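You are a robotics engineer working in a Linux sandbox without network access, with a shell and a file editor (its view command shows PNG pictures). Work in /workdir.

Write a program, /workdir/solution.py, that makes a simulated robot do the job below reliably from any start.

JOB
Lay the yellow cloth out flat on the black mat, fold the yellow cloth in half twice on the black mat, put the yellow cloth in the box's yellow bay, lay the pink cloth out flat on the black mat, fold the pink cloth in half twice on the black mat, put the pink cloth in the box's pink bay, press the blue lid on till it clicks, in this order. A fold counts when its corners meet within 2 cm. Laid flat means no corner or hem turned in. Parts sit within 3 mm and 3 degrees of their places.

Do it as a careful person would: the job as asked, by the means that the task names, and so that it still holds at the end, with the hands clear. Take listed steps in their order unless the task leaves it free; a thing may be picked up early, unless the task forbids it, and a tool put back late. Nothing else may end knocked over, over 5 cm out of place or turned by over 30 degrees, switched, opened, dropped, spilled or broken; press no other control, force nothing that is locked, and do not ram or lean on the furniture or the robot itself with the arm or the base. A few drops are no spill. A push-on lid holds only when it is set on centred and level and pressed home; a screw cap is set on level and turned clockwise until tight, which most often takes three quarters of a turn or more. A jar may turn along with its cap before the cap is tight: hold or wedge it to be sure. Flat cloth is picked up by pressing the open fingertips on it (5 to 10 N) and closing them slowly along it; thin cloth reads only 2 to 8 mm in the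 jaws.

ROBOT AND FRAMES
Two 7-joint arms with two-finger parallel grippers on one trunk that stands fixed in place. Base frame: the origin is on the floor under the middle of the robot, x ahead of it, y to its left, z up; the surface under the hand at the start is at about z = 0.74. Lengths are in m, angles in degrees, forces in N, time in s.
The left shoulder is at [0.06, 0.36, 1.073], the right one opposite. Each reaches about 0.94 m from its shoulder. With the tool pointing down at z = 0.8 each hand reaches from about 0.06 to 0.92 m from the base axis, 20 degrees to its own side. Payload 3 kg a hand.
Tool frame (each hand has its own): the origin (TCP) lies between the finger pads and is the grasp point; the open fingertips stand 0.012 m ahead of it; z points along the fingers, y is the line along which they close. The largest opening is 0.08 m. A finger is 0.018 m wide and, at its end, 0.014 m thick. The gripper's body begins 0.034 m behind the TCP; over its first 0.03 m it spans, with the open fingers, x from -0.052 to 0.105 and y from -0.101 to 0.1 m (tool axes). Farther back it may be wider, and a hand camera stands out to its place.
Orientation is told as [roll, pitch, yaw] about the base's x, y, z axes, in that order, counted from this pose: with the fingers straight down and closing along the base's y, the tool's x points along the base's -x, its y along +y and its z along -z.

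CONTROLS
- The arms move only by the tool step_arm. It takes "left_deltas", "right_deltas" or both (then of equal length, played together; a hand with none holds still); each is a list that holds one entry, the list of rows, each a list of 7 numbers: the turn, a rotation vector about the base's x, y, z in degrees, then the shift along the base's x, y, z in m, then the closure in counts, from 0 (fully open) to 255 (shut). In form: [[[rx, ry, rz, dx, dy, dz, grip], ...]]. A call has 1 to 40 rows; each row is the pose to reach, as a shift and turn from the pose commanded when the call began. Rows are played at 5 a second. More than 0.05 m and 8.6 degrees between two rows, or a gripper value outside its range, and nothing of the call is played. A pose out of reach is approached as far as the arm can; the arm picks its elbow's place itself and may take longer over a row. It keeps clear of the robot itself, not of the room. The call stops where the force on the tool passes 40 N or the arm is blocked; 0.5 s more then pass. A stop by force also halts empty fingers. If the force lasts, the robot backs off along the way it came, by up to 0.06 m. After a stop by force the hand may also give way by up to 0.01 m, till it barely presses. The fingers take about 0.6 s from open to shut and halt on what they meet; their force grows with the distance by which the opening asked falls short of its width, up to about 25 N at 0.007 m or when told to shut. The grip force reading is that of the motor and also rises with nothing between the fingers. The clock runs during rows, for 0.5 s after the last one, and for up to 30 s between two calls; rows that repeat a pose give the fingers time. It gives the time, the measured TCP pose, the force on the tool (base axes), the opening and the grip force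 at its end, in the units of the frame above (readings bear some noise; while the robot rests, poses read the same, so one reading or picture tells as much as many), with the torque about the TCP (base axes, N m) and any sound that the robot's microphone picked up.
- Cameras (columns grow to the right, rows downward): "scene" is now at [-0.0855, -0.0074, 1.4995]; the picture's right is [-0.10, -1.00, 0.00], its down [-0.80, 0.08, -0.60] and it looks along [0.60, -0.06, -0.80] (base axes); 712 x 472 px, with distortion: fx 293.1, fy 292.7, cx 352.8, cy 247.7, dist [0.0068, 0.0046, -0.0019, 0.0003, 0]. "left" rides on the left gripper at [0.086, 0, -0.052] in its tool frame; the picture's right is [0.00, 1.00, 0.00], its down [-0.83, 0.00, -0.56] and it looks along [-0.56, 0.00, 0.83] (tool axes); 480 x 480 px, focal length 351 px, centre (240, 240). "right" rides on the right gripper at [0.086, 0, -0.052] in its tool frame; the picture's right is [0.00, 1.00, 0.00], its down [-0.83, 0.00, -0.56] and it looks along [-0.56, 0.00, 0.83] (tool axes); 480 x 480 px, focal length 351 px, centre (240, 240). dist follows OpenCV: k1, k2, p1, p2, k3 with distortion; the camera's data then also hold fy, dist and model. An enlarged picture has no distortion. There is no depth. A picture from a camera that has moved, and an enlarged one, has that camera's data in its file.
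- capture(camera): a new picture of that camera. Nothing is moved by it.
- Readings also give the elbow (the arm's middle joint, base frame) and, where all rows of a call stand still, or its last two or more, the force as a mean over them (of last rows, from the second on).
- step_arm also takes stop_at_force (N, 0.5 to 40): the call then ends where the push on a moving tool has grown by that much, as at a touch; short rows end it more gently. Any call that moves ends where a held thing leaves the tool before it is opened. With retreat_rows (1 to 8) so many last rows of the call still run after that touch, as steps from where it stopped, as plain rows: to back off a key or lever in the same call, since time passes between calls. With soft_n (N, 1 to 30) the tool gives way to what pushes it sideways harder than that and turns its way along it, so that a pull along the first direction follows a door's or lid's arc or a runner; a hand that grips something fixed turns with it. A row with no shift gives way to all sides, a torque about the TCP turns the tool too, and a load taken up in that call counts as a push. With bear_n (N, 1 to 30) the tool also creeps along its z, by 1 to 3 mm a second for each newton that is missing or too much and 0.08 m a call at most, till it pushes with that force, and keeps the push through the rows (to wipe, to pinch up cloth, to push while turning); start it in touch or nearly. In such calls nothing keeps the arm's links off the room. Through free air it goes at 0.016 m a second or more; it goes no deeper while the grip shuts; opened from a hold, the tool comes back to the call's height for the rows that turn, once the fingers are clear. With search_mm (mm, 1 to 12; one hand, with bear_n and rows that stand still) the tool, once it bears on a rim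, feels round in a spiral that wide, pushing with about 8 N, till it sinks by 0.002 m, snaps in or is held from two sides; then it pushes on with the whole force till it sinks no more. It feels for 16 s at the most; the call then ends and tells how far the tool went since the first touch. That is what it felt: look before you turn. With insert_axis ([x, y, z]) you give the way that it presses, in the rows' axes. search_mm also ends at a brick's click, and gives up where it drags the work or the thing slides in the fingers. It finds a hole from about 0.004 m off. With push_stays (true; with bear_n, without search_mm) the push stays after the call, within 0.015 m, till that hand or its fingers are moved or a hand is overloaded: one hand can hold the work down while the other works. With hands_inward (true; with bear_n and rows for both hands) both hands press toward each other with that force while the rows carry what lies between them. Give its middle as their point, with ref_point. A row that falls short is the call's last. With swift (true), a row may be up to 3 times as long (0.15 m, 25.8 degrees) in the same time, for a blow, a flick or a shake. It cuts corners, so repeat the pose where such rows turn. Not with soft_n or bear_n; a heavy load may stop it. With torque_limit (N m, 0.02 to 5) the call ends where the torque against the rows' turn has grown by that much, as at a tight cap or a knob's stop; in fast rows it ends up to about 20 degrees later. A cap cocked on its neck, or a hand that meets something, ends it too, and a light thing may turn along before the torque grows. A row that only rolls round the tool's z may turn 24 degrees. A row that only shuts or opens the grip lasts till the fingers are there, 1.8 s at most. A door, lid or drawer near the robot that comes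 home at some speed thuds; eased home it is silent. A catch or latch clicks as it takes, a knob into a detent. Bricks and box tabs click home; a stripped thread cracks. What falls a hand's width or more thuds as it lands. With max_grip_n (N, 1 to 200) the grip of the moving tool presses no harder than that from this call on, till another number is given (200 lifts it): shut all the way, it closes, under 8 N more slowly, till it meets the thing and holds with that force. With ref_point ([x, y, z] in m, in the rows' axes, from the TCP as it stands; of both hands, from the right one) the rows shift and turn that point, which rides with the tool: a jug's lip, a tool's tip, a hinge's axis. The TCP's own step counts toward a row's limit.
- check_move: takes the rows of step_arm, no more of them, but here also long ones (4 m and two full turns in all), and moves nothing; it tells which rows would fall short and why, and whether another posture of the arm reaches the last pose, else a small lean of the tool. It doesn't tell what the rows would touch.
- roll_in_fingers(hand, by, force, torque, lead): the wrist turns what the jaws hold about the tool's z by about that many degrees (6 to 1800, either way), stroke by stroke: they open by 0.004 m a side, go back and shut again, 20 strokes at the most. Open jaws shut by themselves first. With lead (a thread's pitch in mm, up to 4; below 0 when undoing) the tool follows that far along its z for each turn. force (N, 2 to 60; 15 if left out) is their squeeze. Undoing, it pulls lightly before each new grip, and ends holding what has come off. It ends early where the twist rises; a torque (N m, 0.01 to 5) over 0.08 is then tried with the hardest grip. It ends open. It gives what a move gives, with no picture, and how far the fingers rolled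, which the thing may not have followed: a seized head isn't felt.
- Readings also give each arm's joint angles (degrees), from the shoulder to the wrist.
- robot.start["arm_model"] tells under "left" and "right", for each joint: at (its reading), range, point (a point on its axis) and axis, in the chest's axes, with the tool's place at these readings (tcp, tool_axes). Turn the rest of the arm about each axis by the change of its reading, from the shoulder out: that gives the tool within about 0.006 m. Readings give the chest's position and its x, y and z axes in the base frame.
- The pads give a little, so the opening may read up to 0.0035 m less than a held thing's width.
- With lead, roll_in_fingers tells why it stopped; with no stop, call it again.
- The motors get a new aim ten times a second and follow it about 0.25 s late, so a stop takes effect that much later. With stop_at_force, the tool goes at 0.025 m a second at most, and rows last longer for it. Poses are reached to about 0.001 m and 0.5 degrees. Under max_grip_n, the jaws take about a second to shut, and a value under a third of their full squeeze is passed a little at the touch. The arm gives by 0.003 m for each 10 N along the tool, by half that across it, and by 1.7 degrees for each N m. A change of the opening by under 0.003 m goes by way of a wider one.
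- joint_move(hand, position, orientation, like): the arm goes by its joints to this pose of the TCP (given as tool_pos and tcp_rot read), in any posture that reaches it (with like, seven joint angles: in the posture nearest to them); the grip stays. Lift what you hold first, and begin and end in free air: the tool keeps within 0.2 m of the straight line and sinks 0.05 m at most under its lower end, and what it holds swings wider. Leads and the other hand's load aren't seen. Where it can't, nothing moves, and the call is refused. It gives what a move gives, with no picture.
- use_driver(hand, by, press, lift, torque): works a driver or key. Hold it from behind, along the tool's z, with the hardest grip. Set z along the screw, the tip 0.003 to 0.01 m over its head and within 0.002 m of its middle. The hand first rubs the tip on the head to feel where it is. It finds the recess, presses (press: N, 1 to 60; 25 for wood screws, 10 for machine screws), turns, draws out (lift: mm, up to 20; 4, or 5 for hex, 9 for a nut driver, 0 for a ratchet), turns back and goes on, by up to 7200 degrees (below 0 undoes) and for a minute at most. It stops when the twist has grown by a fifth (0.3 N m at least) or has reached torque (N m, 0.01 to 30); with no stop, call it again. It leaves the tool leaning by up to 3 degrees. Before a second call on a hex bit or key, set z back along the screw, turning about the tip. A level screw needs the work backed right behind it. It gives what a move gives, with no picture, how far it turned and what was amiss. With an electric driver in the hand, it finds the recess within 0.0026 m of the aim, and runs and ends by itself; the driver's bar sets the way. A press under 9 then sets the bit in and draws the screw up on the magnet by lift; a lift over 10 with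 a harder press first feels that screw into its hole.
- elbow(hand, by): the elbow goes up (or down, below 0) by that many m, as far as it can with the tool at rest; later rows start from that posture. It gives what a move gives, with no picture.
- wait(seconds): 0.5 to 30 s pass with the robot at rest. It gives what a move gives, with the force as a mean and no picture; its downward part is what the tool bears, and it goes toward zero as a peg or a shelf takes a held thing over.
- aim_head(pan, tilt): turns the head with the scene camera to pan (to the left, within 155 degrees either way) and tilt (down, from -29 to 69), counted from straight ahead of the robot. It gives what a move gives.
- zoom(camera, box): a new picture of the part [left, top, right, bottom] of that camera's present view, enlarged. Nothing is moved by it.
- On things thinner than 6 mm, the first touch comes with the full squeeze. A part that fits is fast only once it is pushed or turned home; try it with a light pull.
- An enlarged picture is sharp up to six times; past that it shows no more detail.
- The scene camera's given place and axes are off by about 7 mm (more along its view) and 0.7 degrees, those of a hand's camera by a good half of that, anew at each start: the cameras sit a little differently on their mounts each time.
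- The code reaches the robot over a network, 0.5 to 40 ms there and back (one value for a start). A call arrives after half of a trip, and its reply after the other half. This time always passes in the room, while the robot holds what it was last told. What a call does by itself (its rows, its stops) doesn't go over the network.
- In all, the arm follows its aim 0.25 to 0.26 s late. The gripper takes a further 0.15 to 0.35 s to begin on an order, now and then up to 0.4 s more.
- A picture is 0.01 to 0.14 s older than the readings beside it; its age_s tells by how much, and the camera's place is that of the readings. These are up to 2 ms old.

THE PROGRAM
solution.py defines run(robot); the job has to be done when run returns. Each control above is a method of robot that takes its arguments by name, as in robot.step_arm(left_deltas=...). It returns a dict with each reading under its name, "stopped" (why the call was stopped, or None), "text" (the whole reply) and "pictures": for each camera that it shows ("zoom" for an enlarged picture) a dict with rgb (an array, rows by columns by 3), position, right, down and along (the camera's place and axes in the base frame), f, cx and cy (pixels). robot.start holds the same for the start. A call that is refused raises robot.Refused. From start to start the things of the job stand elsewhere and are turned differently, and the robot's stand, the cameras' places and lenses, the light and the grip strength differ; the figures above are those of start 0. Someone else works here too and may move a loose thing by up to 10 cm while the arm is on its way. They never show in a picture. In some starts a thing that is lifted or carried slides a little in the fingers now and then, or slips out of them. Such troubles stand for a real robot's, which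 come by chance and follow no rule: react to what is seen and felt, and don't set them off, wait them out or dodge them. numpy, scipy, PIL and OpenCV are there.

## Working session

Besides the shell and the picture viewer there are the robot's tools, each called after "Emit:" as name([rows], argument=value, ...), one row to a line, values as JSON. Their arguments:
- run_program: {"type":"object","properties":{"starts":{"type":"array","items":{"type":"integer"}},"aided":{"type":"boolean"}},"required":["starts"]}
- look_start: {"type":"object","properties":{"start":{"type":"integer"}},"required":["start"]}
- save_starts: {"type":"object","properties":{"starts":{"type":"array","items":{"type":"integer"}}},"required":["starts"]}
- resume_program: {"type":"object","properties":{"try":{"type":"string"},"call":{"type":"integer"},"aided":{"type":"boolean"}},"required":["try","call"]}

Start 0 reads:
time_s: 0.0
left_tool_pos: [0.5277, 0.312, 1.0057]
left_tcp_rot: [0.0, 0.0, 0.0]
left_contact_force: [-0.3, 0.8, 0.4]
left_moment: [0.01, 0.01, 0.0]
left_grip_width: 0.0799
left_grip_force: 0.1
left_joint angles: [1.6, -8.4, 4.2, 138.6, 0.8, 49.8, 5.2]
left_elbow: [0.0937, 0.3528, 1.3985]
right_tool_pos: [0.5566, -0.1659, 1.0051]
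right_tcp_rot: [0.0, 0.0, 0.0]
right_contact_force: [-0.1, 0.8, 0.4]
right_moment: [-0.01, 0.0, 0.01]
right_grip_width: 0.0801
right_grip_force: 0.1
right_joint angles: [16.7, 1.9, 4.7, 126.5, -0.2, 51.6, 21.5]
right_elbow: [0.1452, -0.3273, 1.387]
chest position: [-0.0001, -0.0001, 1.073]
chest axes: [[1.0, -0.0002, 0.0], [0.0002, 1.0, 0.0], [0.0, 0.0, 1.0]]
head pan, tilt: [-5.4, 53.1]
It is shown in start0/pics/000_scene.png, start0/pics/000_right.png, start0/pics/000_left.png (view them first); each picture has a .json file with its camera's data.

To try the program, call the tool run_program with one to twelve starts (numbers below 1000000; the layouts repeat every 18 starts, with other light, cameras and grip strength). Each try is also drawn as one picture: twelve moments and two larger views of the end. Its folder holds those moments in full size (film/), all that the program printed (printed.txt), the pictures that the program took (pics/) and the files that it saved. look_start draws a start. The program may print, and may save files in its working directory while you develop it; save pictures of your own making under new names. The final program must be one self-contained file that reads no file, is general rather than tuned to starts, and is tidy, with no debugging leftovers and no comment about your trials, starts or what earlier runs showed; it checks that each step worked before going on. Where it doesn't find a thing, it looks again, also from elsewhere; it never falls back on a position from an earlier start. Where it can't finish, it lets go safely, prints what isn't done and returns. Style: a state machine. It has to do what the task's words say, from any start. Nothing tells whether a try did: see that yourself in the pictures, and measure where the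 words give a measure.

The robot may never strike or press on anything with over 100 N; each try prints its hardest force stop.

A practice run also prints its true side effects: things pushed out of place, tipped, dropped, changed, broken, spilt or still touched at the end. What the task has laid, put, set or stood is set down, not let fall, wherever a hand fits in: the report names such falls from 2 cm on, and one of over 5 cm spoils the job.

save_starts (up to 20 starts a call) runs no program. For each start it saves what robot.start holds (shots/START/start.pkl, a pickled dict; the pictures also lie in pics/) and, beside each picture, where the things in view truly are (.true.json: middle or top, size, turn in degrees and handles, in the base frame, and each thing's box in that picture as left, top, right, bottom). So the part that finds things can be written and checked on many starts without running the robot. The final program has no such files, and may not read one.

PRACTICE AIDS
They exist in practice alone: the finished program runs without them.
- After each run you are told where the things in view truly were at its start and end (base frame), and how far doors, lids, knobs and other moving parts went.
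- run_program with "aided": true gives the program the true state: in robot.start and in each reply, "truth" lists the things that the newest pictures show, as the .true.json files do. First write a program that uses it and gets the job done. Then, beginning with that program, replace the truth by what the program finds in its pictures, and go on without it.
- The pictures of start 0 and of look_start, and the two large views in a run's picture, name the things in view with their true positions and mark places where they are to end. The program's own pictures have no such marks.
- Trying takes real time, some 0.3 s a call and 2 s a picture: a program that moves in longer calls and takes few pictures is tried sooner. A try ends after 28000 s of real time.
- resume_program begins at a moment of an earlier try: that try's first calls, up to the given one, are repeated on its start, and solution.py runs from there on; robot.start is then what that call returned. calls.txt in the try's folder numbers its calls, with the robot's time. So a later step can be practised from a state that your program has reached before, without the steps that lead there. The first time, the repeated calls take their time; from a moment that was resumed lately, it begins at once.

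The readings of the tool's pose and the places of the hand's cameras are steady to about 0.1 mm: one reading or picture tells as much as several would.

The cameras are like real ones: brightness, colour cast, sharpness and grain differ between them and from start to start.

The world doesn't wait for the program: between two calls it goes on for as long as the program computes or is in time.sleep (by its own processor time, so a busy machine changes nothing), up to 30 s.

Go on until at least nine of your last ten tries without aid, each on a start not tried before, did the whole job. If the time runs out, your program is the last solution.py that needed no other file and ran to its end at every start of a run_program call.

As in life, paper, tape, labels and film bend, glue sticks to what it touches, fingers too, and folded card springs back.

```bash
cd /workdir; ls -laR . | head -50; cat start0/pics/*.json; nproc; free -g; python3 -c "import cv2, scipy, numpy; print(cv2.__version__, scipy.__version__, numpy.__version__)"; python3 --version
```

```text
.:
total 16
drwxr-xr-x  4 agent agent 4096 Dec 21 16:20 .
drwxr-xr-x 22 root  root  4096 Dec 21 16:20 ..
drwxr-xr-x  2 agent agent 4096 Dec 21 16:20 pics
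drwxr-xr-x  3 agent agent 4096 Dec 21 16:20 start0

./pics:
total 8
drwxr-xr-x 2 agent agent 4096 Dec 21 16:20 .
drwxr-xr-x 4 agent agent 4096 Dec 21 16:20 ..

./start0:
total 12
drwxr-xr-x 3 agent agent 4096 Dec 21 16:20 .
drwxr-xr-x 4 agent agent 4096 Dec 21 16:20 ..
drwxr-xr-x 2 agent agent 4096 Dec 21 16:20 pics

./start0/pics:
total 912
drwxr-xr-x 2 agent agent   4096 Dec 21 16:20 .
drwxr-xr-x 3 agent agent   4096 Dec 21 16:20 ..
-rw-r--r-- 1 agent agent    197 Jan  1  1970 000_left.json
-rw-r--r-- 1 agent agent 273092 Jan  1  1970 000_left.png
-rw-r--r-- 1 agent agent    198 Jan  1  1970 000_right.json
-rw-r--r-- 1 agent agent 228672 Jan  1  1970 000_right.png
-rw-r--r-- 1 agent agent    279 Jan  1  1970 000_scene.json
-rw-r--r-- 1 agent agent 408332 Jan  1  1970 000_scene.png
{"position": [0.4409, 0.3116, 1.0572], "right": [0.0025, 1.0, -0.0004], "down": [0.8259, -0.0018, 0.5639], "along": [0.5639, -0.0017, -0.8259], "f": 350.6, "cx": 240.0, "cy": 240.0, "age_s": 0.036}{"position": [0.4695, -0.1655, 1.0567], "right": [0.0025, 1.0, -0.0003], "down": [0.8259, -0.0019, 0.5637], "along": [0.5637, -0.0016, -0.8259], "f": 350.6, "cx": 240.0, "cy": 240.0, "age_s": 0.039}{"position": [-0.0855, -0.0074, 1.4995], "right": [-0.0951, -0.9955, 0.0], "down": [-0.7965, 0.0761, -0.5998], "along": [0.5971, -0.0571, -0.8001], "f": 293.1, "cx": 352.8, "cy": 247.7, "fy": 292.7, "dist": [0.0068, 0.0046, -0.0019, 0.0003, 0], "model": "radial", "age_s": 0.045}2
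               total        used        free      shared  buff/cache   available
Mem:               3           0           3           0           0           3
Swap:              0           0           0
4.12.0 1.16.1 2.3.5
Python 3.13.15
```

View /workdir/start0/pics/000_scene.png

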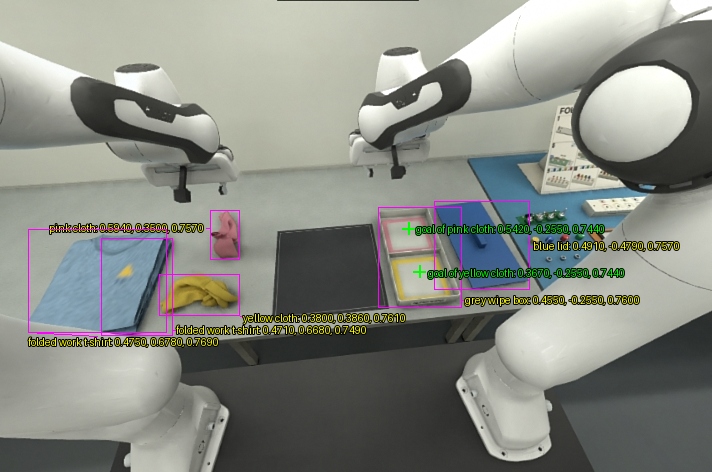

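View /workdir/start0/pics/000_right.png

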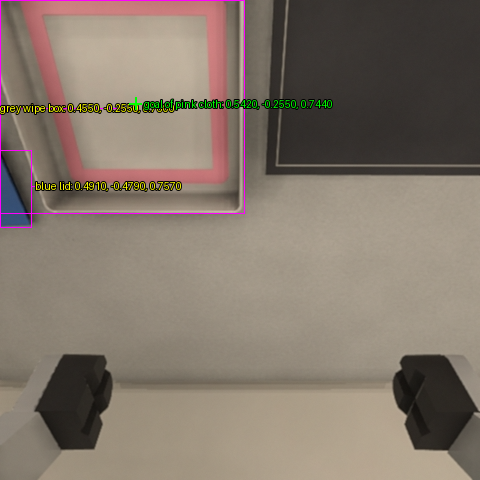

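View /workdir/start0/pics/000_left.png

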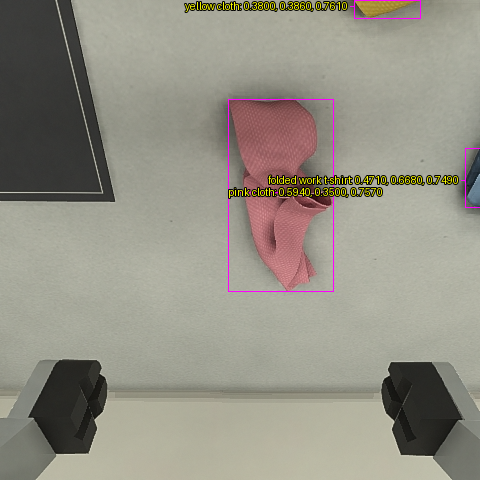

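Emit:
save_starts(starts=[0,1,2,3,4,5,6,7,8,9,10,11,12,13,14,15,16,17])

```text
shots/0: start.pkl, pics/000_scene.true.json, pics/000_right.true.json, pics/000_left.true.json
shots/1: start.pkl, pics/000_scene.true.json, pics/000_right.true.json, pics/000_left.true.json
shots/2: start.pkl, pics/000_scene.true.json, pics/000_right.true.json, pics/000_left.true.json
shots/3: start.pkl, pics/000_scene.true.json, pics/000_right.true.json, pics/000_left.true.json
shots/4: start.pkl, pics/000_scene.true.json, pics/000_right.true.json, pics/000_left.true.json
shots/5: start.pkl, pics/000_scene.true.json, pics/000_right.true.json, pics/000_left.true.json
shots/6: start.pkl, pics/000_scene.true.json, pics/000_right.true.json, pics/000_left.true.json
shots/7: start.pkl, pics/000_scene.true.json, pics/000_right.true.json, pics/000_left.true.json
shots/8: start.pkl, pics/000_scene.true.json, pics/000_right.true.json, pics/000_left.true.json
shots/9: start.pkl, pics/000_scene.true.json, pics/000_right.true.json, pics/000_left.true.json
shots/10: start.pkl, pics/000_scene.true.json, pics/000_right.true.json, pics/000_left.true.json
shots/11: start.pkl, pics/000_scene.true.json, pics/000_right.true.json, pics/000_left.true.json
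shots/12: start.pkl, pics/000_scene.true.json, pics/000_right.true.json, pics/000_left.true.json
shots/13: start.pkl, pics/000_scene.true.json, pics/000_right.true.json, pics/000_left.true.json
shots/14: start.pkl, pics/000_scene.true.json, pics/000_right.true.json, pics/000_left.true.json
shots/15: start.pkl, pics/000_scene.true.json, pics/000_right.true.json, pics/000_left.true.json
shots/16: start.pkl, pics/000_scene.true.json, pics/000_right.true.json, pics/000_left.true.json
shots/17: start.pkl, pics/000_scene.true.json, pics/000_right.true.json, pics/000_left.true.json
```

Emit:
look_start(start=1)

```text
time_s: 0.0
left_tool_pos: [0.5774, 0.3748, 0.9975]
left_tcp_rot: [0.0, 0.0, 0.0]
left_contact_force: [0.5, -0.8, -1.0]
left_moment: [-0.01, -0.01, 0.02]
left_grip_width: 0.0802
left_grip_force: 0.0
left_joint angles: [-1.6, 0.1, 0.0, 130.1, 0.0, 49.9, -1.7]
left_elbow: [0.1449, 0.3619, 1.3877]
right_tool_pos: [0.5249, -0.1121, 0.9965]
right_tcp_rot: [0.0, 0.0, 0.0]
right_contact_force: [0.3, 0.0, -0.5]
right_moment: [0.02, 0.0, 0.03]
right_grip_width: 0.0801
right_grip_force: 0.1
right_joint angles: [23.7, 1.6, 4.4, 128.3, -0.2, 50.1, 28.2]
right_elbow: [0.1382, -0.3181, 1.3866]
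chest position: [0.0002, 0.0001, 1.0729]
chest axes: [[1.0, -0.0002, 0.0], [0.0002, 1.0, 0.0], [0.0, 0.0, 1.0]]
head pan, tilt: [4.6, 50.2]
pictures: runs/002_start1/pics/000_scene.png, runs/002_start1/pics/000_right.png, runs/002_start1/pics/000_left.png
```

```bash
cd /workdir; cat shots/0/pics/000_scene.true.json; echo; python3 -c "
import pickle
d=pickle.load(open('shots/0/start.pkl','rb'))
for k,v in d.items():
    if k=='pictures':
        for c,p in v.items(): print(c,{a:(b if a!='rgb' else b.shape) for a,b in p.items()})
    else: print(k,repr(v))
"; mkdir -p dev; python3 -c "
import cv2,numpy as np
for n in range(3):
    ims=[cv2.imread(f'shots/{i}/pics/000_scene.png') for i in range(6*n,6*n+6)]
    print([i.shape for i in ims])
    ims=[cv2.resize(i,(712,472)) for i in ims]
    cv2.imwrite(f'dev/m{n}.png',np.vstack([np.hstack(ims[k:k+2]) for k in (0,2,4)]))
"
```

```text
{"time_s": 0.0, "things": [{"name": "yellow cloth", "centre": [0.38, 0.386, 0.761], "corners": [[0.391, 0.316, 0.778], [0.424, 0.475, 0.744], [0.338, 0.486, 0.751], [0.352, 0.277, 0.759]], "top_z": 0.8, "box": [159, 274, 239, 315]}, {"name": "black mat", "top": [0.445, 0.02, 0.742], "size": [0.33, 0.33], "yaw": -90.0}, {"name": "box's yellow bay", "top": [0.367, -0.255, 0.744], "size": [0.168, 0.167], "yaw": -90.0}, {"name": "pink cloth", "centre": [0.594, 0.35, 0.757], "corners": [[0.718, 0.367, 0.741], [0.705, 0.4, 0.741], [0.515, 0.365, 0.764], [0.512, 0.3, 0.745]], "top_z": 0.793, "box": [210, 210, 239, 259]}, {"name": "box's pink bay", "top": [0.542, -0.255, 0.744], "size": [0.168, 0.167], "yaw": -90.0}, {"name": "blue lid", "centre": [0.491, -0.479, 0.757], "size": [0.176, 0.35, 0.035], "yaw": -87.0, "tilt": 0, "foot_top_z": [0.74, 0.775], "box": [434, 201, 529, 289]}, {"name": "grey wipe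 box", "centre": [0.455, -0.255, 0.76], "size": [0.176, 0.35, 0.04], "yaw": -90.0, "tilt": 0, "foot_top_z": [0.74, 0.78], "box": [378, 207, 461, 307]}, {"name": "folded work t-shirt", "centre": [0.475, 0.678, 0.769], "size": [0.286, 0.372, 0.02], "yaw": -89.0, "tilt": 0, "foot_top_z": [0.756, 0.781], "box": [28, 229, 166, 332]}, {"name": "folded work t-shirt", "centre": [0.471, 0.668, 0.749], "size": [0.286, 0.372, 0.02], "yaw": -91.0, "tilt": 0, "foot_top_z": [0.736, 0.762], "box": [101, 238, 172, 335]}]}
stopped None
text 'time_s: 0.0\nleft_tool_pos: [0.5277, 0.312, 1.0057]\nleft_tcp_rot: [0.0, 0.0, 0.0]\nleft_contact_force: [-0.3, 0.8, 0.4]\nleft_moment: [0.01, 0.01, 0.0]\nleft_grip_width: 0.0799\nleft_grip_force: 0.1\nleft_joint angles: [1.6, -8.4, 4.2, 138.6, 0.8, 49.8, 5.2]\nleft_elbow: [0.0937, 0.3528, 1.3985]\nright_tool_pos: [0.5566, -0.1659, 1.0051]\nright_tcp_rot: [0.0, 0.0, 0.0]\nright_contact_force: [-0.1, 0.8, 0.4]\nright_moment: [-0.01, 0.0, 0.01]\nright_grip_width: 0.0801\nright_grip_force: 0.1\nright_joint angles: [16.7, 1.9, 4.7, 126.5, -0.2, 51.6, 21.5]\nright_elbow: [0.1452, -0.3273, 1.387]\nchest position: [-0.0001, -0.0001, 1.073]\nchest axes: [[1.0, -0.0002, 0.0], [0.0002, 1.0, 0.0], [0.0, 0.0, 1.0]]\nhead pan, tilt: [-5.4, 53.1]'
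time_s 0.0
left_tool_pos [0.5277, 0.312, 1.0057]
left_tcp_rot [0.0, 0.0, 0.0]
left_contact_force [-0.3, 0.8, 0.4]
left_moment [0.01, 0.01, 0.0]
left_grip_width 0.0799
left_grip_force 0.1
left_joint angles [1.6, -8.4, 4.2, 138.6, 0.8, 49.8, 5.2]
left_elbow [0.0937, 0.3528, 1.3985]
right_tool_pos [0.5566, -0.1659, 1.0051]
right_tcp_rot [0.0, 0.0, 0.0]
right_contact_force [-0.1, 0.8, 0.4]
right_moment [-0.01, 0.0, 0.01]
right_grip_width 0.0801
right_grip_force 0.1
right_joint angles [16.7, 1.9, 4.7, 126.5, -0.2, 51.6, 21.5]
right_elbow [0.1452, -0.3273, 1.387]
chest position [-0.0001, -0.0001, 1.073]
chest axes [[1.0, -0.0002, 0.0], [0.0002, 1.0, 0.0], [0.0, 0.0, 1.0]]
head pan, tilt [-5.4, 53.1]
scene {'position': array([-0.0855, -0.0074,  1.4995]), 'right': array([-0.0951, -0.9955,  0.    ]), 'down': array([-0.7965,  0.0761, -0.5998]), 'along': array([ 0.5971, -0.0571, -0.8001]), 'f': 293.1, 'cx': 352.8, 'cy': 247.7, 'fy': 292.7, 'dist': array([ 0.0068,  0.0046, -0.0019,  0.0003,  0.    ]), 'model': 'radial', 'age_s': 0.045, 'rgb': (472, 712, 3)}
right {'position': array([ 0.4695, -0.1655,  1.0567]), 'right': array([ 2.5e-03,  1.0e+00, -3.0e-04]), 'down': array([ 0.8259, -0.0019,  0.5637]), 'along': array([ 0.5637, -0.0016, -0.8259]), 'f': 350.6, 'cx': 240.0, 'cy': 240.0, 'age_s': 0.039, 'rgb': (480, 480, 3)}
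left {'position': array([0.4409, 0.3116, 1.0572]), 'right': array([ 2.5e-03,  1.0e+00, -4.0e-04]), 'down': array([ 0.8259, -0.0018,  0.5639]), 'along': array([ 0.5639, -0.0017, -0.8259]), 'f': 350.6, 'cx': 240.0, 'cy': 240.0, 'age_s': 0.036, 'rgb': (480, 480, 3)}
arm_model {'left': {'at': [1.6, -8.39, 4.21, 138.58, 0.81, 49.79, 5.23], 'range': [[-164.0, 164.0], [-99.0, 99.0], [-164.0, 164.0], [6.0, 174.0], [-164.0, 164.0], [-33.0, 179.0], [-209.0, 119.0]], 'point': [[0.06, 0.36, 0.0], [0.06, 0.36, 0.0], [0.0139, 0.3613, 0.3126], [0.0951, 0.353, 0.3246], [0.4401, 0.3202, 0.1397], [0.4401, 0.3202, 0.1397], [0.5277, 0.3122, 0.0327]], 'axis': [[0.0, 0.0, -1.0], [0.0278, 0.9996, 0.0], [0.1458, -0.0041, -0.9893], [0.1003, 0.9949, 0.0107], [-0.7604, 0.0697, 0.6457], [0.0913, 0.9958, 0.0], [0.0001, 0.0, 1.0]], 'slides': [False, False, False, False, False, False, False], 'tcp': [0.5277, 0.3122, -0.0673], 'tool_axes': [[-1.0, 0.0002, 0.0001], [0.0002, 1.0, 0.0], [-0.0001, 0.0, -1.0]]}, 'right': {'at': [16.69, 1.93, 4.7, 126.5, -0.2, 51.58, 21.53], 'range': [[-164.0, 164.0], [-99.0, 99.0], [-164.0, 164.0], [6.0, 174.0], [-164.0, 164.0], [-33.0, 179.0], [-209.0, 119.0]], 'point': [[0.06, -0.36, 0.0], [0.06, -0.36, 0.0], [0.0702, -0.3569, 0.3158], [0.147, -0.3269, 0.3131], [0.4746, -0.198, 0.1391], [0.4746, -0.198, 0.1391], [0.5565, -0.1657, 0.0321]], 'axis': [[0.0, 0.0, 1.0], [-0.2872, 0.9579, 0.0], [0.0322, 0.0097, 0.9994], [-0.3648, 0.9311, 0.0028], [0.7288, 0.2874, -0.6214], [-0.3668, 0.9303, 0.0], [0.0, 0.0, -1.0]], 'slides': [False, False, False, False, False, False, False], 'tcp': [0.5565, -0.1657, -0.0679], 'tool_axes': [[-1.0, 0.0002, 0.0], [0.0002, 1.0, 0.0], [0.0, 0.0, -1.0]]}}
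[(472, 712, 3), (472, 712, 3), (472, 712, 3), (472, 712, 3), (472, 712, 3), (472, 712, 3)]
[(472, 712, 3), (472, 712, 3), (472, 712, 3), (472, 712, 3), (472, 712, 3), (472, 712, 3)]
[(472, 712, 3), (472, 712, 3), (472, 712, 3), (472, 712, 3), (472, 712, 3), (472, 712, 3)]
```

View /workdir/dev/m0.png

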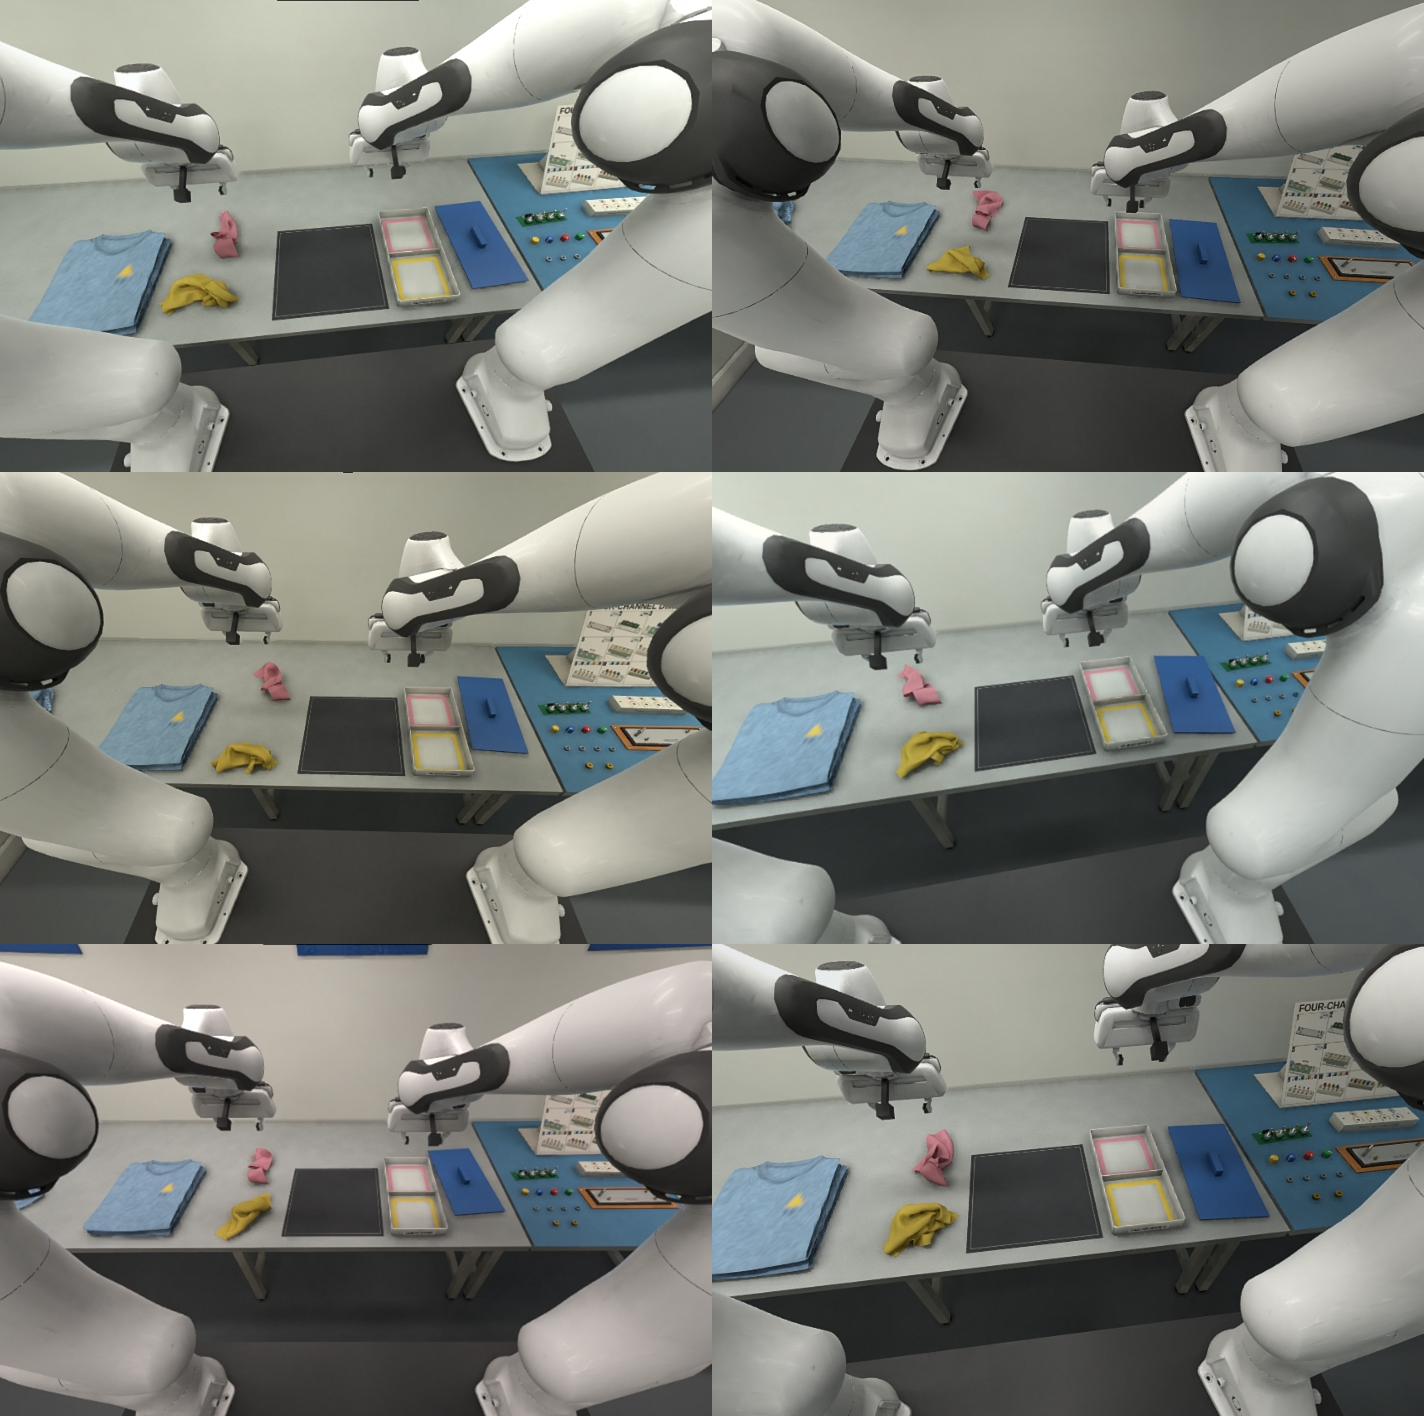

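```bash
cd /workdir; python3 -c "
import json,pickle
for i in range(18):
    t=json.load(open(f'shots/{i}/pics/000_scene.true.json'))['things']
    d=pickle.load(open(f'shots/{i}/start.pkl','rb'))
    p=d['pictures']
    print(i,d['left_tool_pos'],d['right_tool_pos'],p['scene']['position'],p['scene']['f'],p['left']['f'],p['right']['f'],d['chest position'])
    for x in t:
        if 'shirt' in x['name']: 
            continue
        print('   ',x['name'],{k:v for k,v in x.items() if k not in('name','box','tilt')})
"
```

```text
0 [0.5277, 0.312, 1.0057] [0.5566, -0.1659, 1.0051] [-0.0855 -0.0074  1.4995] 293.1 350.6 350.6 [-0.0001, -0.0001, 1.073]
    yellow cloth {'centre': [0.38, 0.386, 0.761], 'corners': [[0.391, 0.316, 0.778], [0.424, 0.475, 0.744], [0.338, 0.486, 0.751], [0.352, 0.277, 0.759]], 'top_z': 0.8}
    black mat {'top': [0.445, 0.02, 0.742], 'size': [0.33, 0.33], 'yaw': -90.0}
    box's yellow bay {'top': [0.367, -0.255, 0.744], 'size': [0.168, 0.167], 'yaw': -90.0}
    pink cloth {'centre': [0.594, 0.35, 0.757], 'corners': [[0.718, 0.367, 0.741], [0.705, 0.4, 0.741], [0.515, 0.365, 0.764], [0.512, 0.3, 0.745]], 'top_z': 0.793}
    box's pink bay {'top': [0.542, -0.255, 0.744], 'size': [0.168, 0.167], 'yaw': -90.0}
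    blue lid {'centre': [0.491, -0.479, 0.757], 'size': [0.176, 0.35, 0.035], 'yaw': -87.0, 'foot_top_z': [0.74, 0.775]}
    grey wipe box {'centre': [0.455, -0.255, 0.76], 'size': [0.176, 0.35, 0.04], 'yaw': -90.0, 'foot_top_z': [0.74, 0.78]}
1 [0.5774, 0.3748, 0.9975] [0.5249, -0.1121, 0.9965] [-0.0821  0.0065  1.5037] 277.7 350.6 350.6 [0.0002, 0.0001, 1.0729]
    yellow cloth {'centre': [0.449, 0.402, 0.761], 'corners': [[0.51, 0.466, 0.742], [0.418, 0.517, 0.748], [0.415, 0.306, 0.741], [0.449, 0.322, 0.773]], 'top_z': 0.795}
    black mat {'top': [0.545, 0.07, 0.742], 'size': [0.33, 0.33], 'yaw': -90.0}
    box's yellow bay {'top': [0.467, -0.205, 0.744], 'size': [0.168, 0.167], 'yaw': -90.0}
    pink cloth {'centre': [0.72, 0.404, 0.755], 'corners': [[0.833, 0.382, 0.761], [0.822, 0.479, 0.769], [0.637, 0.425, 0.752], [0.622, 0.364, 0.741]], 'top_z': 0.783}
    box's pink bay {'top': [0.642, -0.205, 0.744], 'size': [0.168, 0.167], 'yaw': -90.0}
    blue lid {'centre': [0.555, -0.412, 0.757], 'size': [0.176, 0.35, 0.035], 'yaw': -93.0, 'foot_top_z': [0.74, 0.775]}
    grey wipe box {'centre': [0.555, -0.205, 0.76], 'size': [0.176, 0.35, 0.04], 'yaw': -90.0, 'foot_top_z': [0.74, 0.78]}
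2 [0.5903, 0.311, 1.0404] [0.517, -0.1205, 1.0409] [-8.2200e-02  9.0000e-04  1.5033e+00] 283.1 350.6 350.6 [0.0001, -0.0, 1.0731]
    yellow cloth {'centre': [0.376, 0.338, 0.764], 'corners': [[0.449, 0.375, 0.741], [0.358, 0.451, 0.741], [0.338, 0.272, 0.741], [0.368, 0.251, 0.741]], 'top_z': 0.803}
    black mat {'top': [0.495, 0.02, 0.742], 'size': [0.33, 0.33], 'yaw': -90.0}
    box's yellow bay {'top': [0.417, -0.255, 0.744], 'size': [0.168, 0.167], 'yaw': -90.0}
    pink cloth {'centre': [0.701, 0.33, 0.76], 'corners': [[0.813, 0.388, 0.762], [0.778, 0.433, 0.741], [0.627, 0.316, 0.751], [0.639, 0.255, 0.742]], 'top_z': 0.797}
    box's pink bay {'top': [0.592, -0.255, 0.744], 'size': [0.168, 0.167], 'yaw': -90.0}
    blue lid {'centre': [0.597, -0.468, 0.757], 'size': [0.176, 0.35, 0.035], 'yaw': -94.0, 'foot_top_z': [0.74, 0.775]}
    grey wipe box {'centre': [0.505, -0.255, 0.76], 'size': [0.176, 0.35, 0.04], 'yaw': -90.0, 'foot_top_z': [0.74, 0.78]}
3 [0.5985, 0.2609, 0.9974] [0.6045, -0.1883, 0.9925] [-0.0815 -0.0136  1.5057] 337.3 350.6 350.6 [-0.0001, -0.0001, 1.0728]
    yellow cloth {'centre': [0.513, 0.248, 0.76], 'corners': [[0.581, 0.272, 0.757], [0.464, 0.337, 0.742], [0.436, 0.318, 0.748], [0.532, 0.162, 0.746]], 'top_z': 0.797}
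    black mat {'top': [0.595, -0.03, 0.742], 'size': [0.33, 0.33], 'yaw': -90.0}
    box's yellow bay {'top': [0.517, -0.305, 0.744], 'size': [0.168, 0.167], 'yaw': -90.0}
    pink cloth {'centre': [0.773, 0.309, 0.759], 'corners': [[0.897, 0.361, 0.751], [0.866, 0.392, 0.741], [0.696, 0.296, 0.749], [0.702, 0.235, 0.742]], 'top_z': 0.799}
    box's pink bay {'top': [0.692, -0.305, 0.744], 'size': [0.168, 0.167], 'yaw': -90.0}
    blue lid {'centre': [0.615, -0.546, 0.757], 'size': [0.176, 0.35, 0.035], 'yaw': -101.0, 'foot_top_z': [0.74, 0.775]}
    grey wipe box {'centre': [0.605, -0.305, 0.76], 'size': [0.176, 0.35, 0.04], 'yaw': -90.0, 'foot_top_z': [0.74, 0.78]}
4 [0.6141, 0.3052, 1.0687] [0.5902, -0.1903, 1.0384] [-7.7700e-02 -3.0000e-04  1.5099e+00] 296.8 350.6 350.6 [0.0001, -0.0002, 1.0731]
    yellow cloth {'centre': [0.571, 0.36, 0.76], 'corners': [[0.667, 0.309, 0.744], [0.493, 0.454, 0.741], [0.464, 0.401, 0.752], [0.592, 0.285, 0.756]], 'top_z': 0.792}
    black mat {'top': [0.645, 0.07, 0.742], 'size': [0.33, 0.33], 'yaw': -90.0}
    box's yellow bay {'top': [0.567, -0.205, 0.744], 'size': [0.168, 0.167], 'yaw': -90.0}
    pink cloth {'centre': [0.795, 0.372, 0.757], 'corners': [[0.918, 0.394, 0.745], [0.885, 0.432, 0.741], [0.717, 0.39, 0.769], [0.721, 0.32, 0.743]], 'top_z': 0.794}
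    box's pink bay {'top': [0.742, -0.205, 0.744], 'size': [0.168, 0.167], 'yaw': -90.0}
    blue lid {'centre': [0.743, -0.412, 0.757], 'size': [0.176, 0.35, 0.035], 'yaw': -85.0, 'foot_top_z': [0.74, 0.775]}
    grey wipe box {'centre': [0.655, -0.205, 0.76], 'size': [0.176, 0.35, 0.04], 'yaw': -90.0, 'foot_top_z': [0.74, 0.78]}
5 [0.6103, 0.271, 0.9953] [0.607, -0.2465, 1.0766] [-0.0824 -0.0111  1.5039] 363.1 350.6 350.6 [0.0001, 0.0002, 1.0731]
    yellow cloth {'centre': [0.465, 0.298, 0.761], 'corners': [[0.533, 0.32, 0.752], [0.428, 0.387, 0.741], [0.391, 0.353, 0.741], [0.497, 0.209, 0.741]], 'top_z': 0.8}
    black mat {'top': [0.545, 0.02, 0.742], 'size': [0.33, 0.33], 'yaw': -90.0}
    box's yellow bay {'top': [0.467, -0.255, 0.744], 'size': [0.168, 0.167], 'yaw': -90.0}
    pink cloth {'centre': [0.687, 0.281, 0.758], 'corners': [[0.798, 0.307, 0.758], [0.668, 0.352, 0.741], [0.589, 0.241, 0.751], [0.816, 0.266, 0.747]], 'top_z': 0.801}
    box's pink bay {'top': [0.642, -0.255, 0.744], 'size': [0.168, 0.167], 'yaw': -90.0}
    blue lid {'centre': [0.563, -0.49, 0.757], 'size': [0.176, 0.35, 0.035], 'yaw': 86.0, 'foot_top_z': [0.74, 0.775]}
    grey wipe box {'centre': [0.555, -0.255, 0.76], 'size': [0.176, 0.35, 0.04], 'yaw': -90.0, 'foot_top_z': [0.74, 0.78]}
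6 [0.5651, 0.3573, 1.063] [0.5669, -0.1095, 1.0798] [-7.6400e-02  7.0000e-04  1.5121e+00] 330.6 350.6 350.6 [-0.0, -0.0001, 1.073]
    yellow cloth {'centre': [0.553, 0.389, 0.759], 'corners': [[0.649, 0.435, 0.744], [0.516, 0.501, 0.741], [0.477, 0.463, 0.754], [0.556, 0.309, 0.741]], 'top_z': 0.797}
    black mat {'top': [0.645, 0.07, 0.742], 'size': [0.33, 0.33], 'yaw': -90.0}
    box's yellow bay {'top': [0.567, -0.205, 0.744], 'size': [0.168, 0.167], 'yaw': -90.0}
    pink cloth {'centre': [0.813, 0.341, 0.754], 'corners': [[0.936, 0.34, 0.768], [0.924, 0.407, 0.743], [0.731, 0.358, 0.763], [0.725, 0.294, 0.741]], 'top_z': 0.787}
    box's pink bay {'top': [0.742, -0.205, 0.744], 'size': [0.168, 0.167], 'yaw': -90.0}
    blue lid {'centre': [0.721, -0.443, 0.757], 'size': [0.176, 0.35, 0.035], 'yaw': -89.0, 'foot_top_z': [0.74, 0.775]}
    grey wipe box {'centre': [0.655, -0.205, 0.76], 'size': [0.176, 0.35, 0.04], 'yaw': -90.0, 'foot_top_z': [0.74, 0.78]}
7 [0.4906, 0.3089, 1.0594] [0.6395, -0.1626, 1.0286] [-0.0807  0.0047  1.5055] 313.8 350.6 350.6 [-0.0001, -0.0001, 1.0731]
    yellow cloth {'centre': [0.46, 0.397, 0.758], 'corners': [[0.499, 0.337, 0.771], [0.475, 0.498, 0.755], [0.387, 0.462, 0.742], [0.452, 0.307, 0.747]], 'top_z': 0.791}
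    black mat {'top': [0.545, 0.07, 0.742], 'size': [0.33, 0.33], 'yaw': -90.0}
    box's yellow bay {'top': [0.467, -0.205, 0.744], 'size': [0.168, 0.167], 'yaw': -90.0}
    pink cloth {'centre': [0.667, 0.42, 0.757], 'corners': [[0.781, 0.473, 0.76], [0.747, 0.518, 0.742], [0.592, 0.412, 0.762], [0.605, 0.348, 0.742]], 'top_z': 0.787}
    box's pink bay {'top': [0.642, -0.205, 0.744], 'size': [0.168, 0.167], 'yaw': -90.0}
    blue lid {'centre': [0.59, -0.415, 0.757], 'size': [0.176, 0.35, 0.035], 'yaw': -91.0, 'foot_top_z': [0.74, 0.775]}
    grey wipe box {'centre': [0.555, -0.205, 0.76], 'size': [0.176, 0.35, 0.04], 'yaw': -90.0, 'foot_top_z': [0.74, 0.78]}
8 [0.5668, 0.3016, 1.006] [0.528, -0.1841, 1.0294] [-0.087  -0.0171  1.4995] 383.1 350.6 350.6 [-0.0001, -0.0001, 1.0727]
    yellow cloth {'centre': [0.419, 0.271, 0.764], 'corners': [[0.464, 0.228, 0.784], [0.414, 0.359, 0.748], [0.327, 0.316, 0.753], [0.446, 0.176, 0.747]], 'top_z': 0.812}
    black mat {'top': [0.545, -0.03, 0.742], 'size': [0.33, 0.33], 'yaw': -90.0}
    box's yellow bay {'top': [0.467, -0.305, 0.744], 'size': [0.168, 0.167], 'yaw': -90.0}
    pink cloth {'centre': [0.71, 0.202, 0.758], 'corners': [[0.81, 0.204, 0.774], [0.799, 0.288, 0.767], [0.631, 0.197, 0.754], [0.635, 0.135, 0.743]], 'top_z': 0.785}
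    box's pink bay {'top': [0.642, -0.305, 0.744], 'size': [0.168, 0.167], 'yaw': -90.0}
    blue lid {'centre': [0.552, -0.543, 0.757], 'size': [0.176, 0.35, 0.035], 'yaw': -76.0, 'foot_top_z': [0.74, 0.775]}
    grey wipe box {'centre': [0.555, -0.305, 0.76], 'size': [0.176, 0.35, 0.04], 'yaw': -90.0, 'foot_top_z': [0.74, 0.78]}
9 [0.4957, 0.2831, 1.0566] [0.406, -0.0621, 1.0653] [-0.0767 -0.0033  1.5117] 321.4 350.6 350.6 [0.0, 0.0001, 1.0729]
    yellow cloth {'centre': [0.608, 0.352, 0.761], 'corners': [[0.695, 0.414, 0.745], [0.564, 0.451, 0.741], [0.581, 0.279, 0.749], [0.612, 0.269, 0.741]], 'top_z': 0.797}
    black mat {'top': [0.645, 0.07, 0.742], 'size': [0.33, 0.33], 'yaw': -90.0}
    box's yellow bay {'top': [0.567, -0.205, 0.744], 'size': [0.168, 0.167], 'yaw': -90.0}
    pink cloth {'centre': [0.799, 0.377, 0.757], 'corners': [[0.922, 0.389, 0.755], [0.901, 0.436, 0.741], [0.722, 0.396, 0.774], [0.725, 0.327, 0.747]], 'top_z': 0.793}
    box's pink bay {'top': [0.742, -0.205, 0.744], 'size': [0.168, 0.167], 'yaw': -90.0}
    blue lid {'centre': [0.655, -0.443, 0.757], 'size': [0.176, 0.35, 0.035], 'yaw': -80.0, 'foot_top_z': [0.74, 0.775]}
    grey wipe box {'centre': [0.655, -0.205, 0.76], 'size': [0.176, 0.35, 0.04], 'yaw': -90.0, 'foot_top_z': [0.74, 0.78]}
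10 [0.5035, 0.3685, 1.0346] [0.6111, -0.1921, 1.085] [-0.0795 -0.0073  1.5075] 316.6 350.6 350.6 [-0.0001, -0.0, 1.073]
    yellow cloth {'centre': [0.529, 0.385, 0.759], 'corners': [[0.6, 0.409, 0.753], [0.586, 0.471, 0.751], [0.442, 0.44, 0.753], [0.519, 0.308, 0.742]], 'top_z': 0.794}
    black mat {'top': [0.595, 0.07, 0.742], 'size': [0.33, 0.33], 'yaw': -90.0}
    box's yellow bay {'top': [0.517, -0.205, 0.744], 'size': [0.168, 0.167], 'yaw': -90.0}
    pink cloth {'centre': [0.751, 0.375, 0.76], 'corners': [[0.882, 0.388, 0.754], [0.864, 0.431, 0.741], [0.679, 0.395, 0.752], [0.66, 0.336, 0.741]], 'top_z': 0.806}
    box's pink bay {'top': [0.692, -0.205, 0.744], 'size': [0.168, 0.167], 'yaw': -90.0}
    blue lid {'centre': [0.622, -0.458, 0.757], 'size': [0.176, 0.35, 0.035], 'yaw': -103.0, 'foot_top_z': [0.74, 0.775]}
    grey wipe box {'centre': [0.605, -0.205, 0.76], 'size': [0.176, 0.35, 0.04], 'yaw': -90.0, 'foot_top_z': [0.74, 0.78]}
11 [0.4904, 0.3644, 1.0816] [0.6055, -0.1643, 1.0814] [-0.0801  0.0116  1.5075] 287.8 350.6 350.6 [-0.0001, 0.0, 1.0729]
    yellow cloth {'centre': [0.527, 0.451, 0.759], 'corners': [[0.564, 0.382, 0.768], [0.513, 0.565, 0.741], [0.452, 0.509, 0.747], [0.504, 0.358, 0.741]], 'top_z': 0.799}
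    black mat {'top': [0.645, 0.12, 0.742], 'size': [0.33, 0.33], 'yaw': -90.0}
    box's yellow bay {'top': [0.567, -0.155, 0.744], 'size': [0.168, 0.167], 'yaw': -90.0}
    pink cloth {'centre': [0.72, 0.447, 0.756], 'corners': [[0.836, 0.454, 0.771], [0.818, 0.517, 0.744], [0.639, 0.46, 0.764], [0.643, 0.395, 0.744]], 'top_z': 0.787}
    box's pink bay {'top': [0.742, -0.155, 0.744], 'size': [0.168, 0.167], 'yaw': -90.0}
    blue lid {'centre': [0.665, -0.369, 0.757], 'size': [0.176, 0.35, 0.035], 'yaw': -84.0, 'foot_top_z': [0.74, 0.775]}
    grey wipe box {'centre': [0.655, -0.155, 0.76], 'size': [0.176, 0.35, 0.04], 'yaw': -90.0, 'foot_top_z': [0.74, 0.78]}
12 [0.5205, 0.2866, 1.0599] [0.5076, -0.2119, 1.0113] [-0.0788 -0.0054  1.5084] 291.7 350.6 350.6 [-0.0001, 0.0001, 1.0731]
    yellow cloth {'centre': [0.546, 0.369, 0.762], 'corners': [[0.588, 0.315, 0.775], [0.575, 0.437, 0.743], [0.472, 0.455, 0.748], [0.54, 0.28, 0.742]], 'top_z': 0.802}
    black mat {'top': [0.645, 0.02, 0.742], 'size': [0.33, 0.33], 'yaw': -90.0}
    box's yellow bay {'top': [0.567, -0.255, 0.744], 'size': [0.168, 0.167], 'yaw': -90.0}
    pink cloth {'centre': [0.799, 0.299, 0.757], 'corners': [[0.927, 0.336, 0.742], [0.903, 0.365, 0.741], [0.74, 0.337, 0.753], [0.726, 0.225, 0.741]], 'top_z': 0.796}
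    box's pink bay {'top': [0.742, -0.255, 0.744], 'size': [0.168, 0.167], 'yaw': -90.0}
    blue lid {'centre': [0.685, -0.465, 0.757], 'size': [0.176, 0.35, 0.035], 'yaw': -89.0, 'foot_top_z': [0.74, 0.775]}
    grey wipe box {'centre': [0.655, -0.255, 0.76], 'size': [0.176, 0.35, 0.04], 'yaw': -90.0, 'foot_top_z': [0.74, 0.78]}
13 [0.502, 0.3293, 0.9936] [0.6211, -0.1772, 1.0723] [-0.0814  0.0031  1.5044] 327.0 350.6 350.6 [0.0, -0.0, 1.0729]
    yellow cloth {'centre': [0.487, 0.347, 0.76], 'corners': [[0.572, 0.369, 0.741], [0.451, 0.435, 0.741], [0.445, 0.311, 0.741], [0.493, 0.245, 0.742]], 'top_z': 0.803}
    black mat {'top': [0.545, 0.07, 0.742], 'size': [0.33, 0.33], 'yaw': -90.0}
    box's yellow bay {'top': [0.467, -0.205, 0.744], 'size': [0.168, 0.167], 'yaw': -90.0}
    pink cloth {'centre': [0.727, 0.308, 0.757], 'corners': [[0.843, 0.327, 0.77], [0.828, 0.394, 0.745], [0.649, 0.313, 0.772], [0.648, 0.244, 0.743]], 'top_z': 0.789}
    box's pink bay {'top': [0.642, -0.205, 0.744], 'size': [0.168, 0.167], 'yaw': -90.0}
    blue lid {'centre': [0.58, -0.42, 0.757], 'size': [0.176, 0.35, 0.035], 'yaw': -90.0, 'foot_top_z': [0.74, 0.775]}
    grey wipe box {'centre': [0.555, -0.205, 0.76], 'size': [0.176, 0.35, 0.04], 'yaw': -90.0, 'foot_top_z': [0.74, 0.78]}
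14 [0.4824, 0.1924, 1.0077] [0.5353, -0.2105, 1.0274] [-7.6800e-02  1.3000e-03  1.5114e+00] 282.5 350.6 350.6 [-0.0, -0.0003, 1.0729]
    yellow cloth {'centre': [0.575, 0.379, 0.757], 'corners': [[0.602, 0.307, 0.748], [0.612, 0.477, 0.76], [0.509, 0.462, 0.741], [0.505, 0.342, 0.752]], 'top_z': 0.79}
    black mat {'top': [0.645, 0.02, 0.742], 'size': [0.33, 0.33], 'yaw': -90.0}
    box's yellow bay {'top': [0.567, -0.255, 0.744], 'size': [0.168, 0.167], 'yaw': -90.0}
    pink cloth {'centre': [0.762, 0.373, 0.755], 'corners': [[0.858, 0.323, 0.748], [0.882, 0.424, 0.741], [0.684, 0.41, 0.771], [0.664, 0.348, 0.749]], 'top_z': 0.785}
    box's pink bay {'top': [0.742, -0.255, 0.744], 'size': [0.168, 0.167], 'yaw': -90.0}
    blue lid {'centre': [0.74, -0.471, 0.757], 'size': [0.176, 0.35, 0.035], 'yaw': 81.0, 'foot_top_z': [0.74, 0.775]}
    grey wipe box {'centre': [0.655, -0.255, 0.76], 'size': [0.176, 0.35, 0.04], 'yaw': -90.0, 'foot_top_z': [0.74, 0.78]}
15 [0.5205, 0.2817, 1.0769] [0.6452, -0.2132, 1.0325] [-7.9200e-02  1.0000e-04  1.5076e+00] 346.1 350.6 350.6 [0.0001, 0.0, 1.0728]
    yellow cloth {'centre': [0.486, 0.386, 0.761], 'corners': [[0.55, 0.402, 0.765], [0.469, 0.494, 0.746], [0.423, 0.459, 0.75], [0.48, 0.286, 0.763]], 'top_z': 0.801}
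    black mat {'top': [0.595, 0.07, 0.742], 'size': [0.33, 0.33], 'yaw': -90.0}
    box's yellow bay {'top': [0.517, -0.205, 0.744], 'size': [0.168, 0.167], 'yaw': -90.0}
    pink cloth {'centre': [0.741, 0.396, 0.757], 'corners': [[0.863, 0.404, 0.741], [0.843, 0.451, 0.741], [0.665, 0.412, 0.775], [0.656, 0.344, 0.746]], 'top_z': 0.795}
    box's pink bay {'top': [0.692, -0.205, 0.744], 'size': [0.168, 0.167], 'yaw': -90.0}
    blue lid {'centre': [0.614, -0.411, 0.757], 'size': [0.176, 0.35, 0.035], 'yaw': -85.0, 'foot_top_z': [0.74, 0.775]}
    grey wipe box {'centre': [0.605, -0.205, 0.76], 'size': [0.176, 0.35, 0.04], 'yaw': -90.0, 'foot_top_z': [0.74, 0.78]}
16 [0.3914, 0.3809, 1.0471] [0.6486, -0.1136, 1.0533] [-8.310e-02  1.100e-03  1.502e+00] 328.4 350.6 350.6 [0.0002, -0.0001, 1.0731]
    yellow cloth {'centre': [0.393, 0.409, 0.758], 'corners': [[0.491, 0.399, 0.742], [0.41, 0.526, 0.741], [0.333, 0.398, 0.756], [0.367, 0.327, 0.741]], 'top_z': 0.793}
    black mat {'top': [0.495, 0.12, 0.742], 'size': [0.33, 0.33], 'yaw': -90.0}
    box's yellow bay {'top': [0.417, -0.155, 0.744], 'size': [0.168, 0.167], 'yaw': -90.0}
    pink cloth {'centre': [0.681, 0.445, 0.758], 'corners': [[0.798, 0.5, 0.757], [0.775, 0.535, 0.741], [0.606, 0.444, 0.775], [0.609, 0.375, 0.744]], 'top_z': 0.789}
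    box's pink bay {'top': [0.592, -0.155, 0.744], 'size': [0.168, 0.167], 'yaw': -90.0}
    blue lid {'centre': [0.545, -0.381, 0.757], 'size': [0.176, 0.35, 0.035], 'yaw': 100.0, 'foot_top_z': [0.74, 0.775]}
    grey wipe box {'centre': [0.505, -0.155, 0.76], 'size': [0.176, 0.35, 0.04], 'yaw': -90.0, 'foot_top_z': [0.74, 0.78]}
17 [0.4368, 0.346, 1.0201] [0.5497, -0.1579, 1.0827] [-8.720e-02  6.000e-04  1.497e+00] 315.4 350.6 350.6 [0.0, 0.0001, 1.0731]
    yellow cloth {'centre': [0.294, 0.404, 0.766], 'corners': [[0.33, 0.352, 0.744], [0.324, 0.472, 0.745], [0.225, 0.485, 0.748], [0.301, 0.311, 0.741]], 'top_z': 0.809}
    black mat {'top': [0.445, 0.07, 0.742], 'size': [0.33, 0.33], 'yaw': -90.0}
    box's yellow bay {'top': [0.367, -0.205, 0.744], 'size': [0.168, 0.167], 'yaw': -90.0}
    pink cloth {'centre': [0.564, 0.376, 0.755], 'corners': [[0.673, 0.347, 0.773], [0.675, 0.434, 0.742], [0.485, 0.408, 0.758], [0.476, 0.342, 0.746]], 'top_z': 0.79}
    box's pink bay {'top': [0.542, -0.205, 0.744], 'size': [0.168, 0.167], 'yaw': -90.0}
    blue lid {'centre': [0.504, -0.416, 0.757], 'size': [0.176, 0.35, 0.035], 'yaw': -95.0, 'foot_top_z': [0.74, 0.775]}
    grey wipe box {'centre': [0.455, -0.205, 0.76], 'size': [0.176, 0.35, 0.04], 'yaw': -90.0, 'foot_top_z': [0.74, 0.78]}
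```

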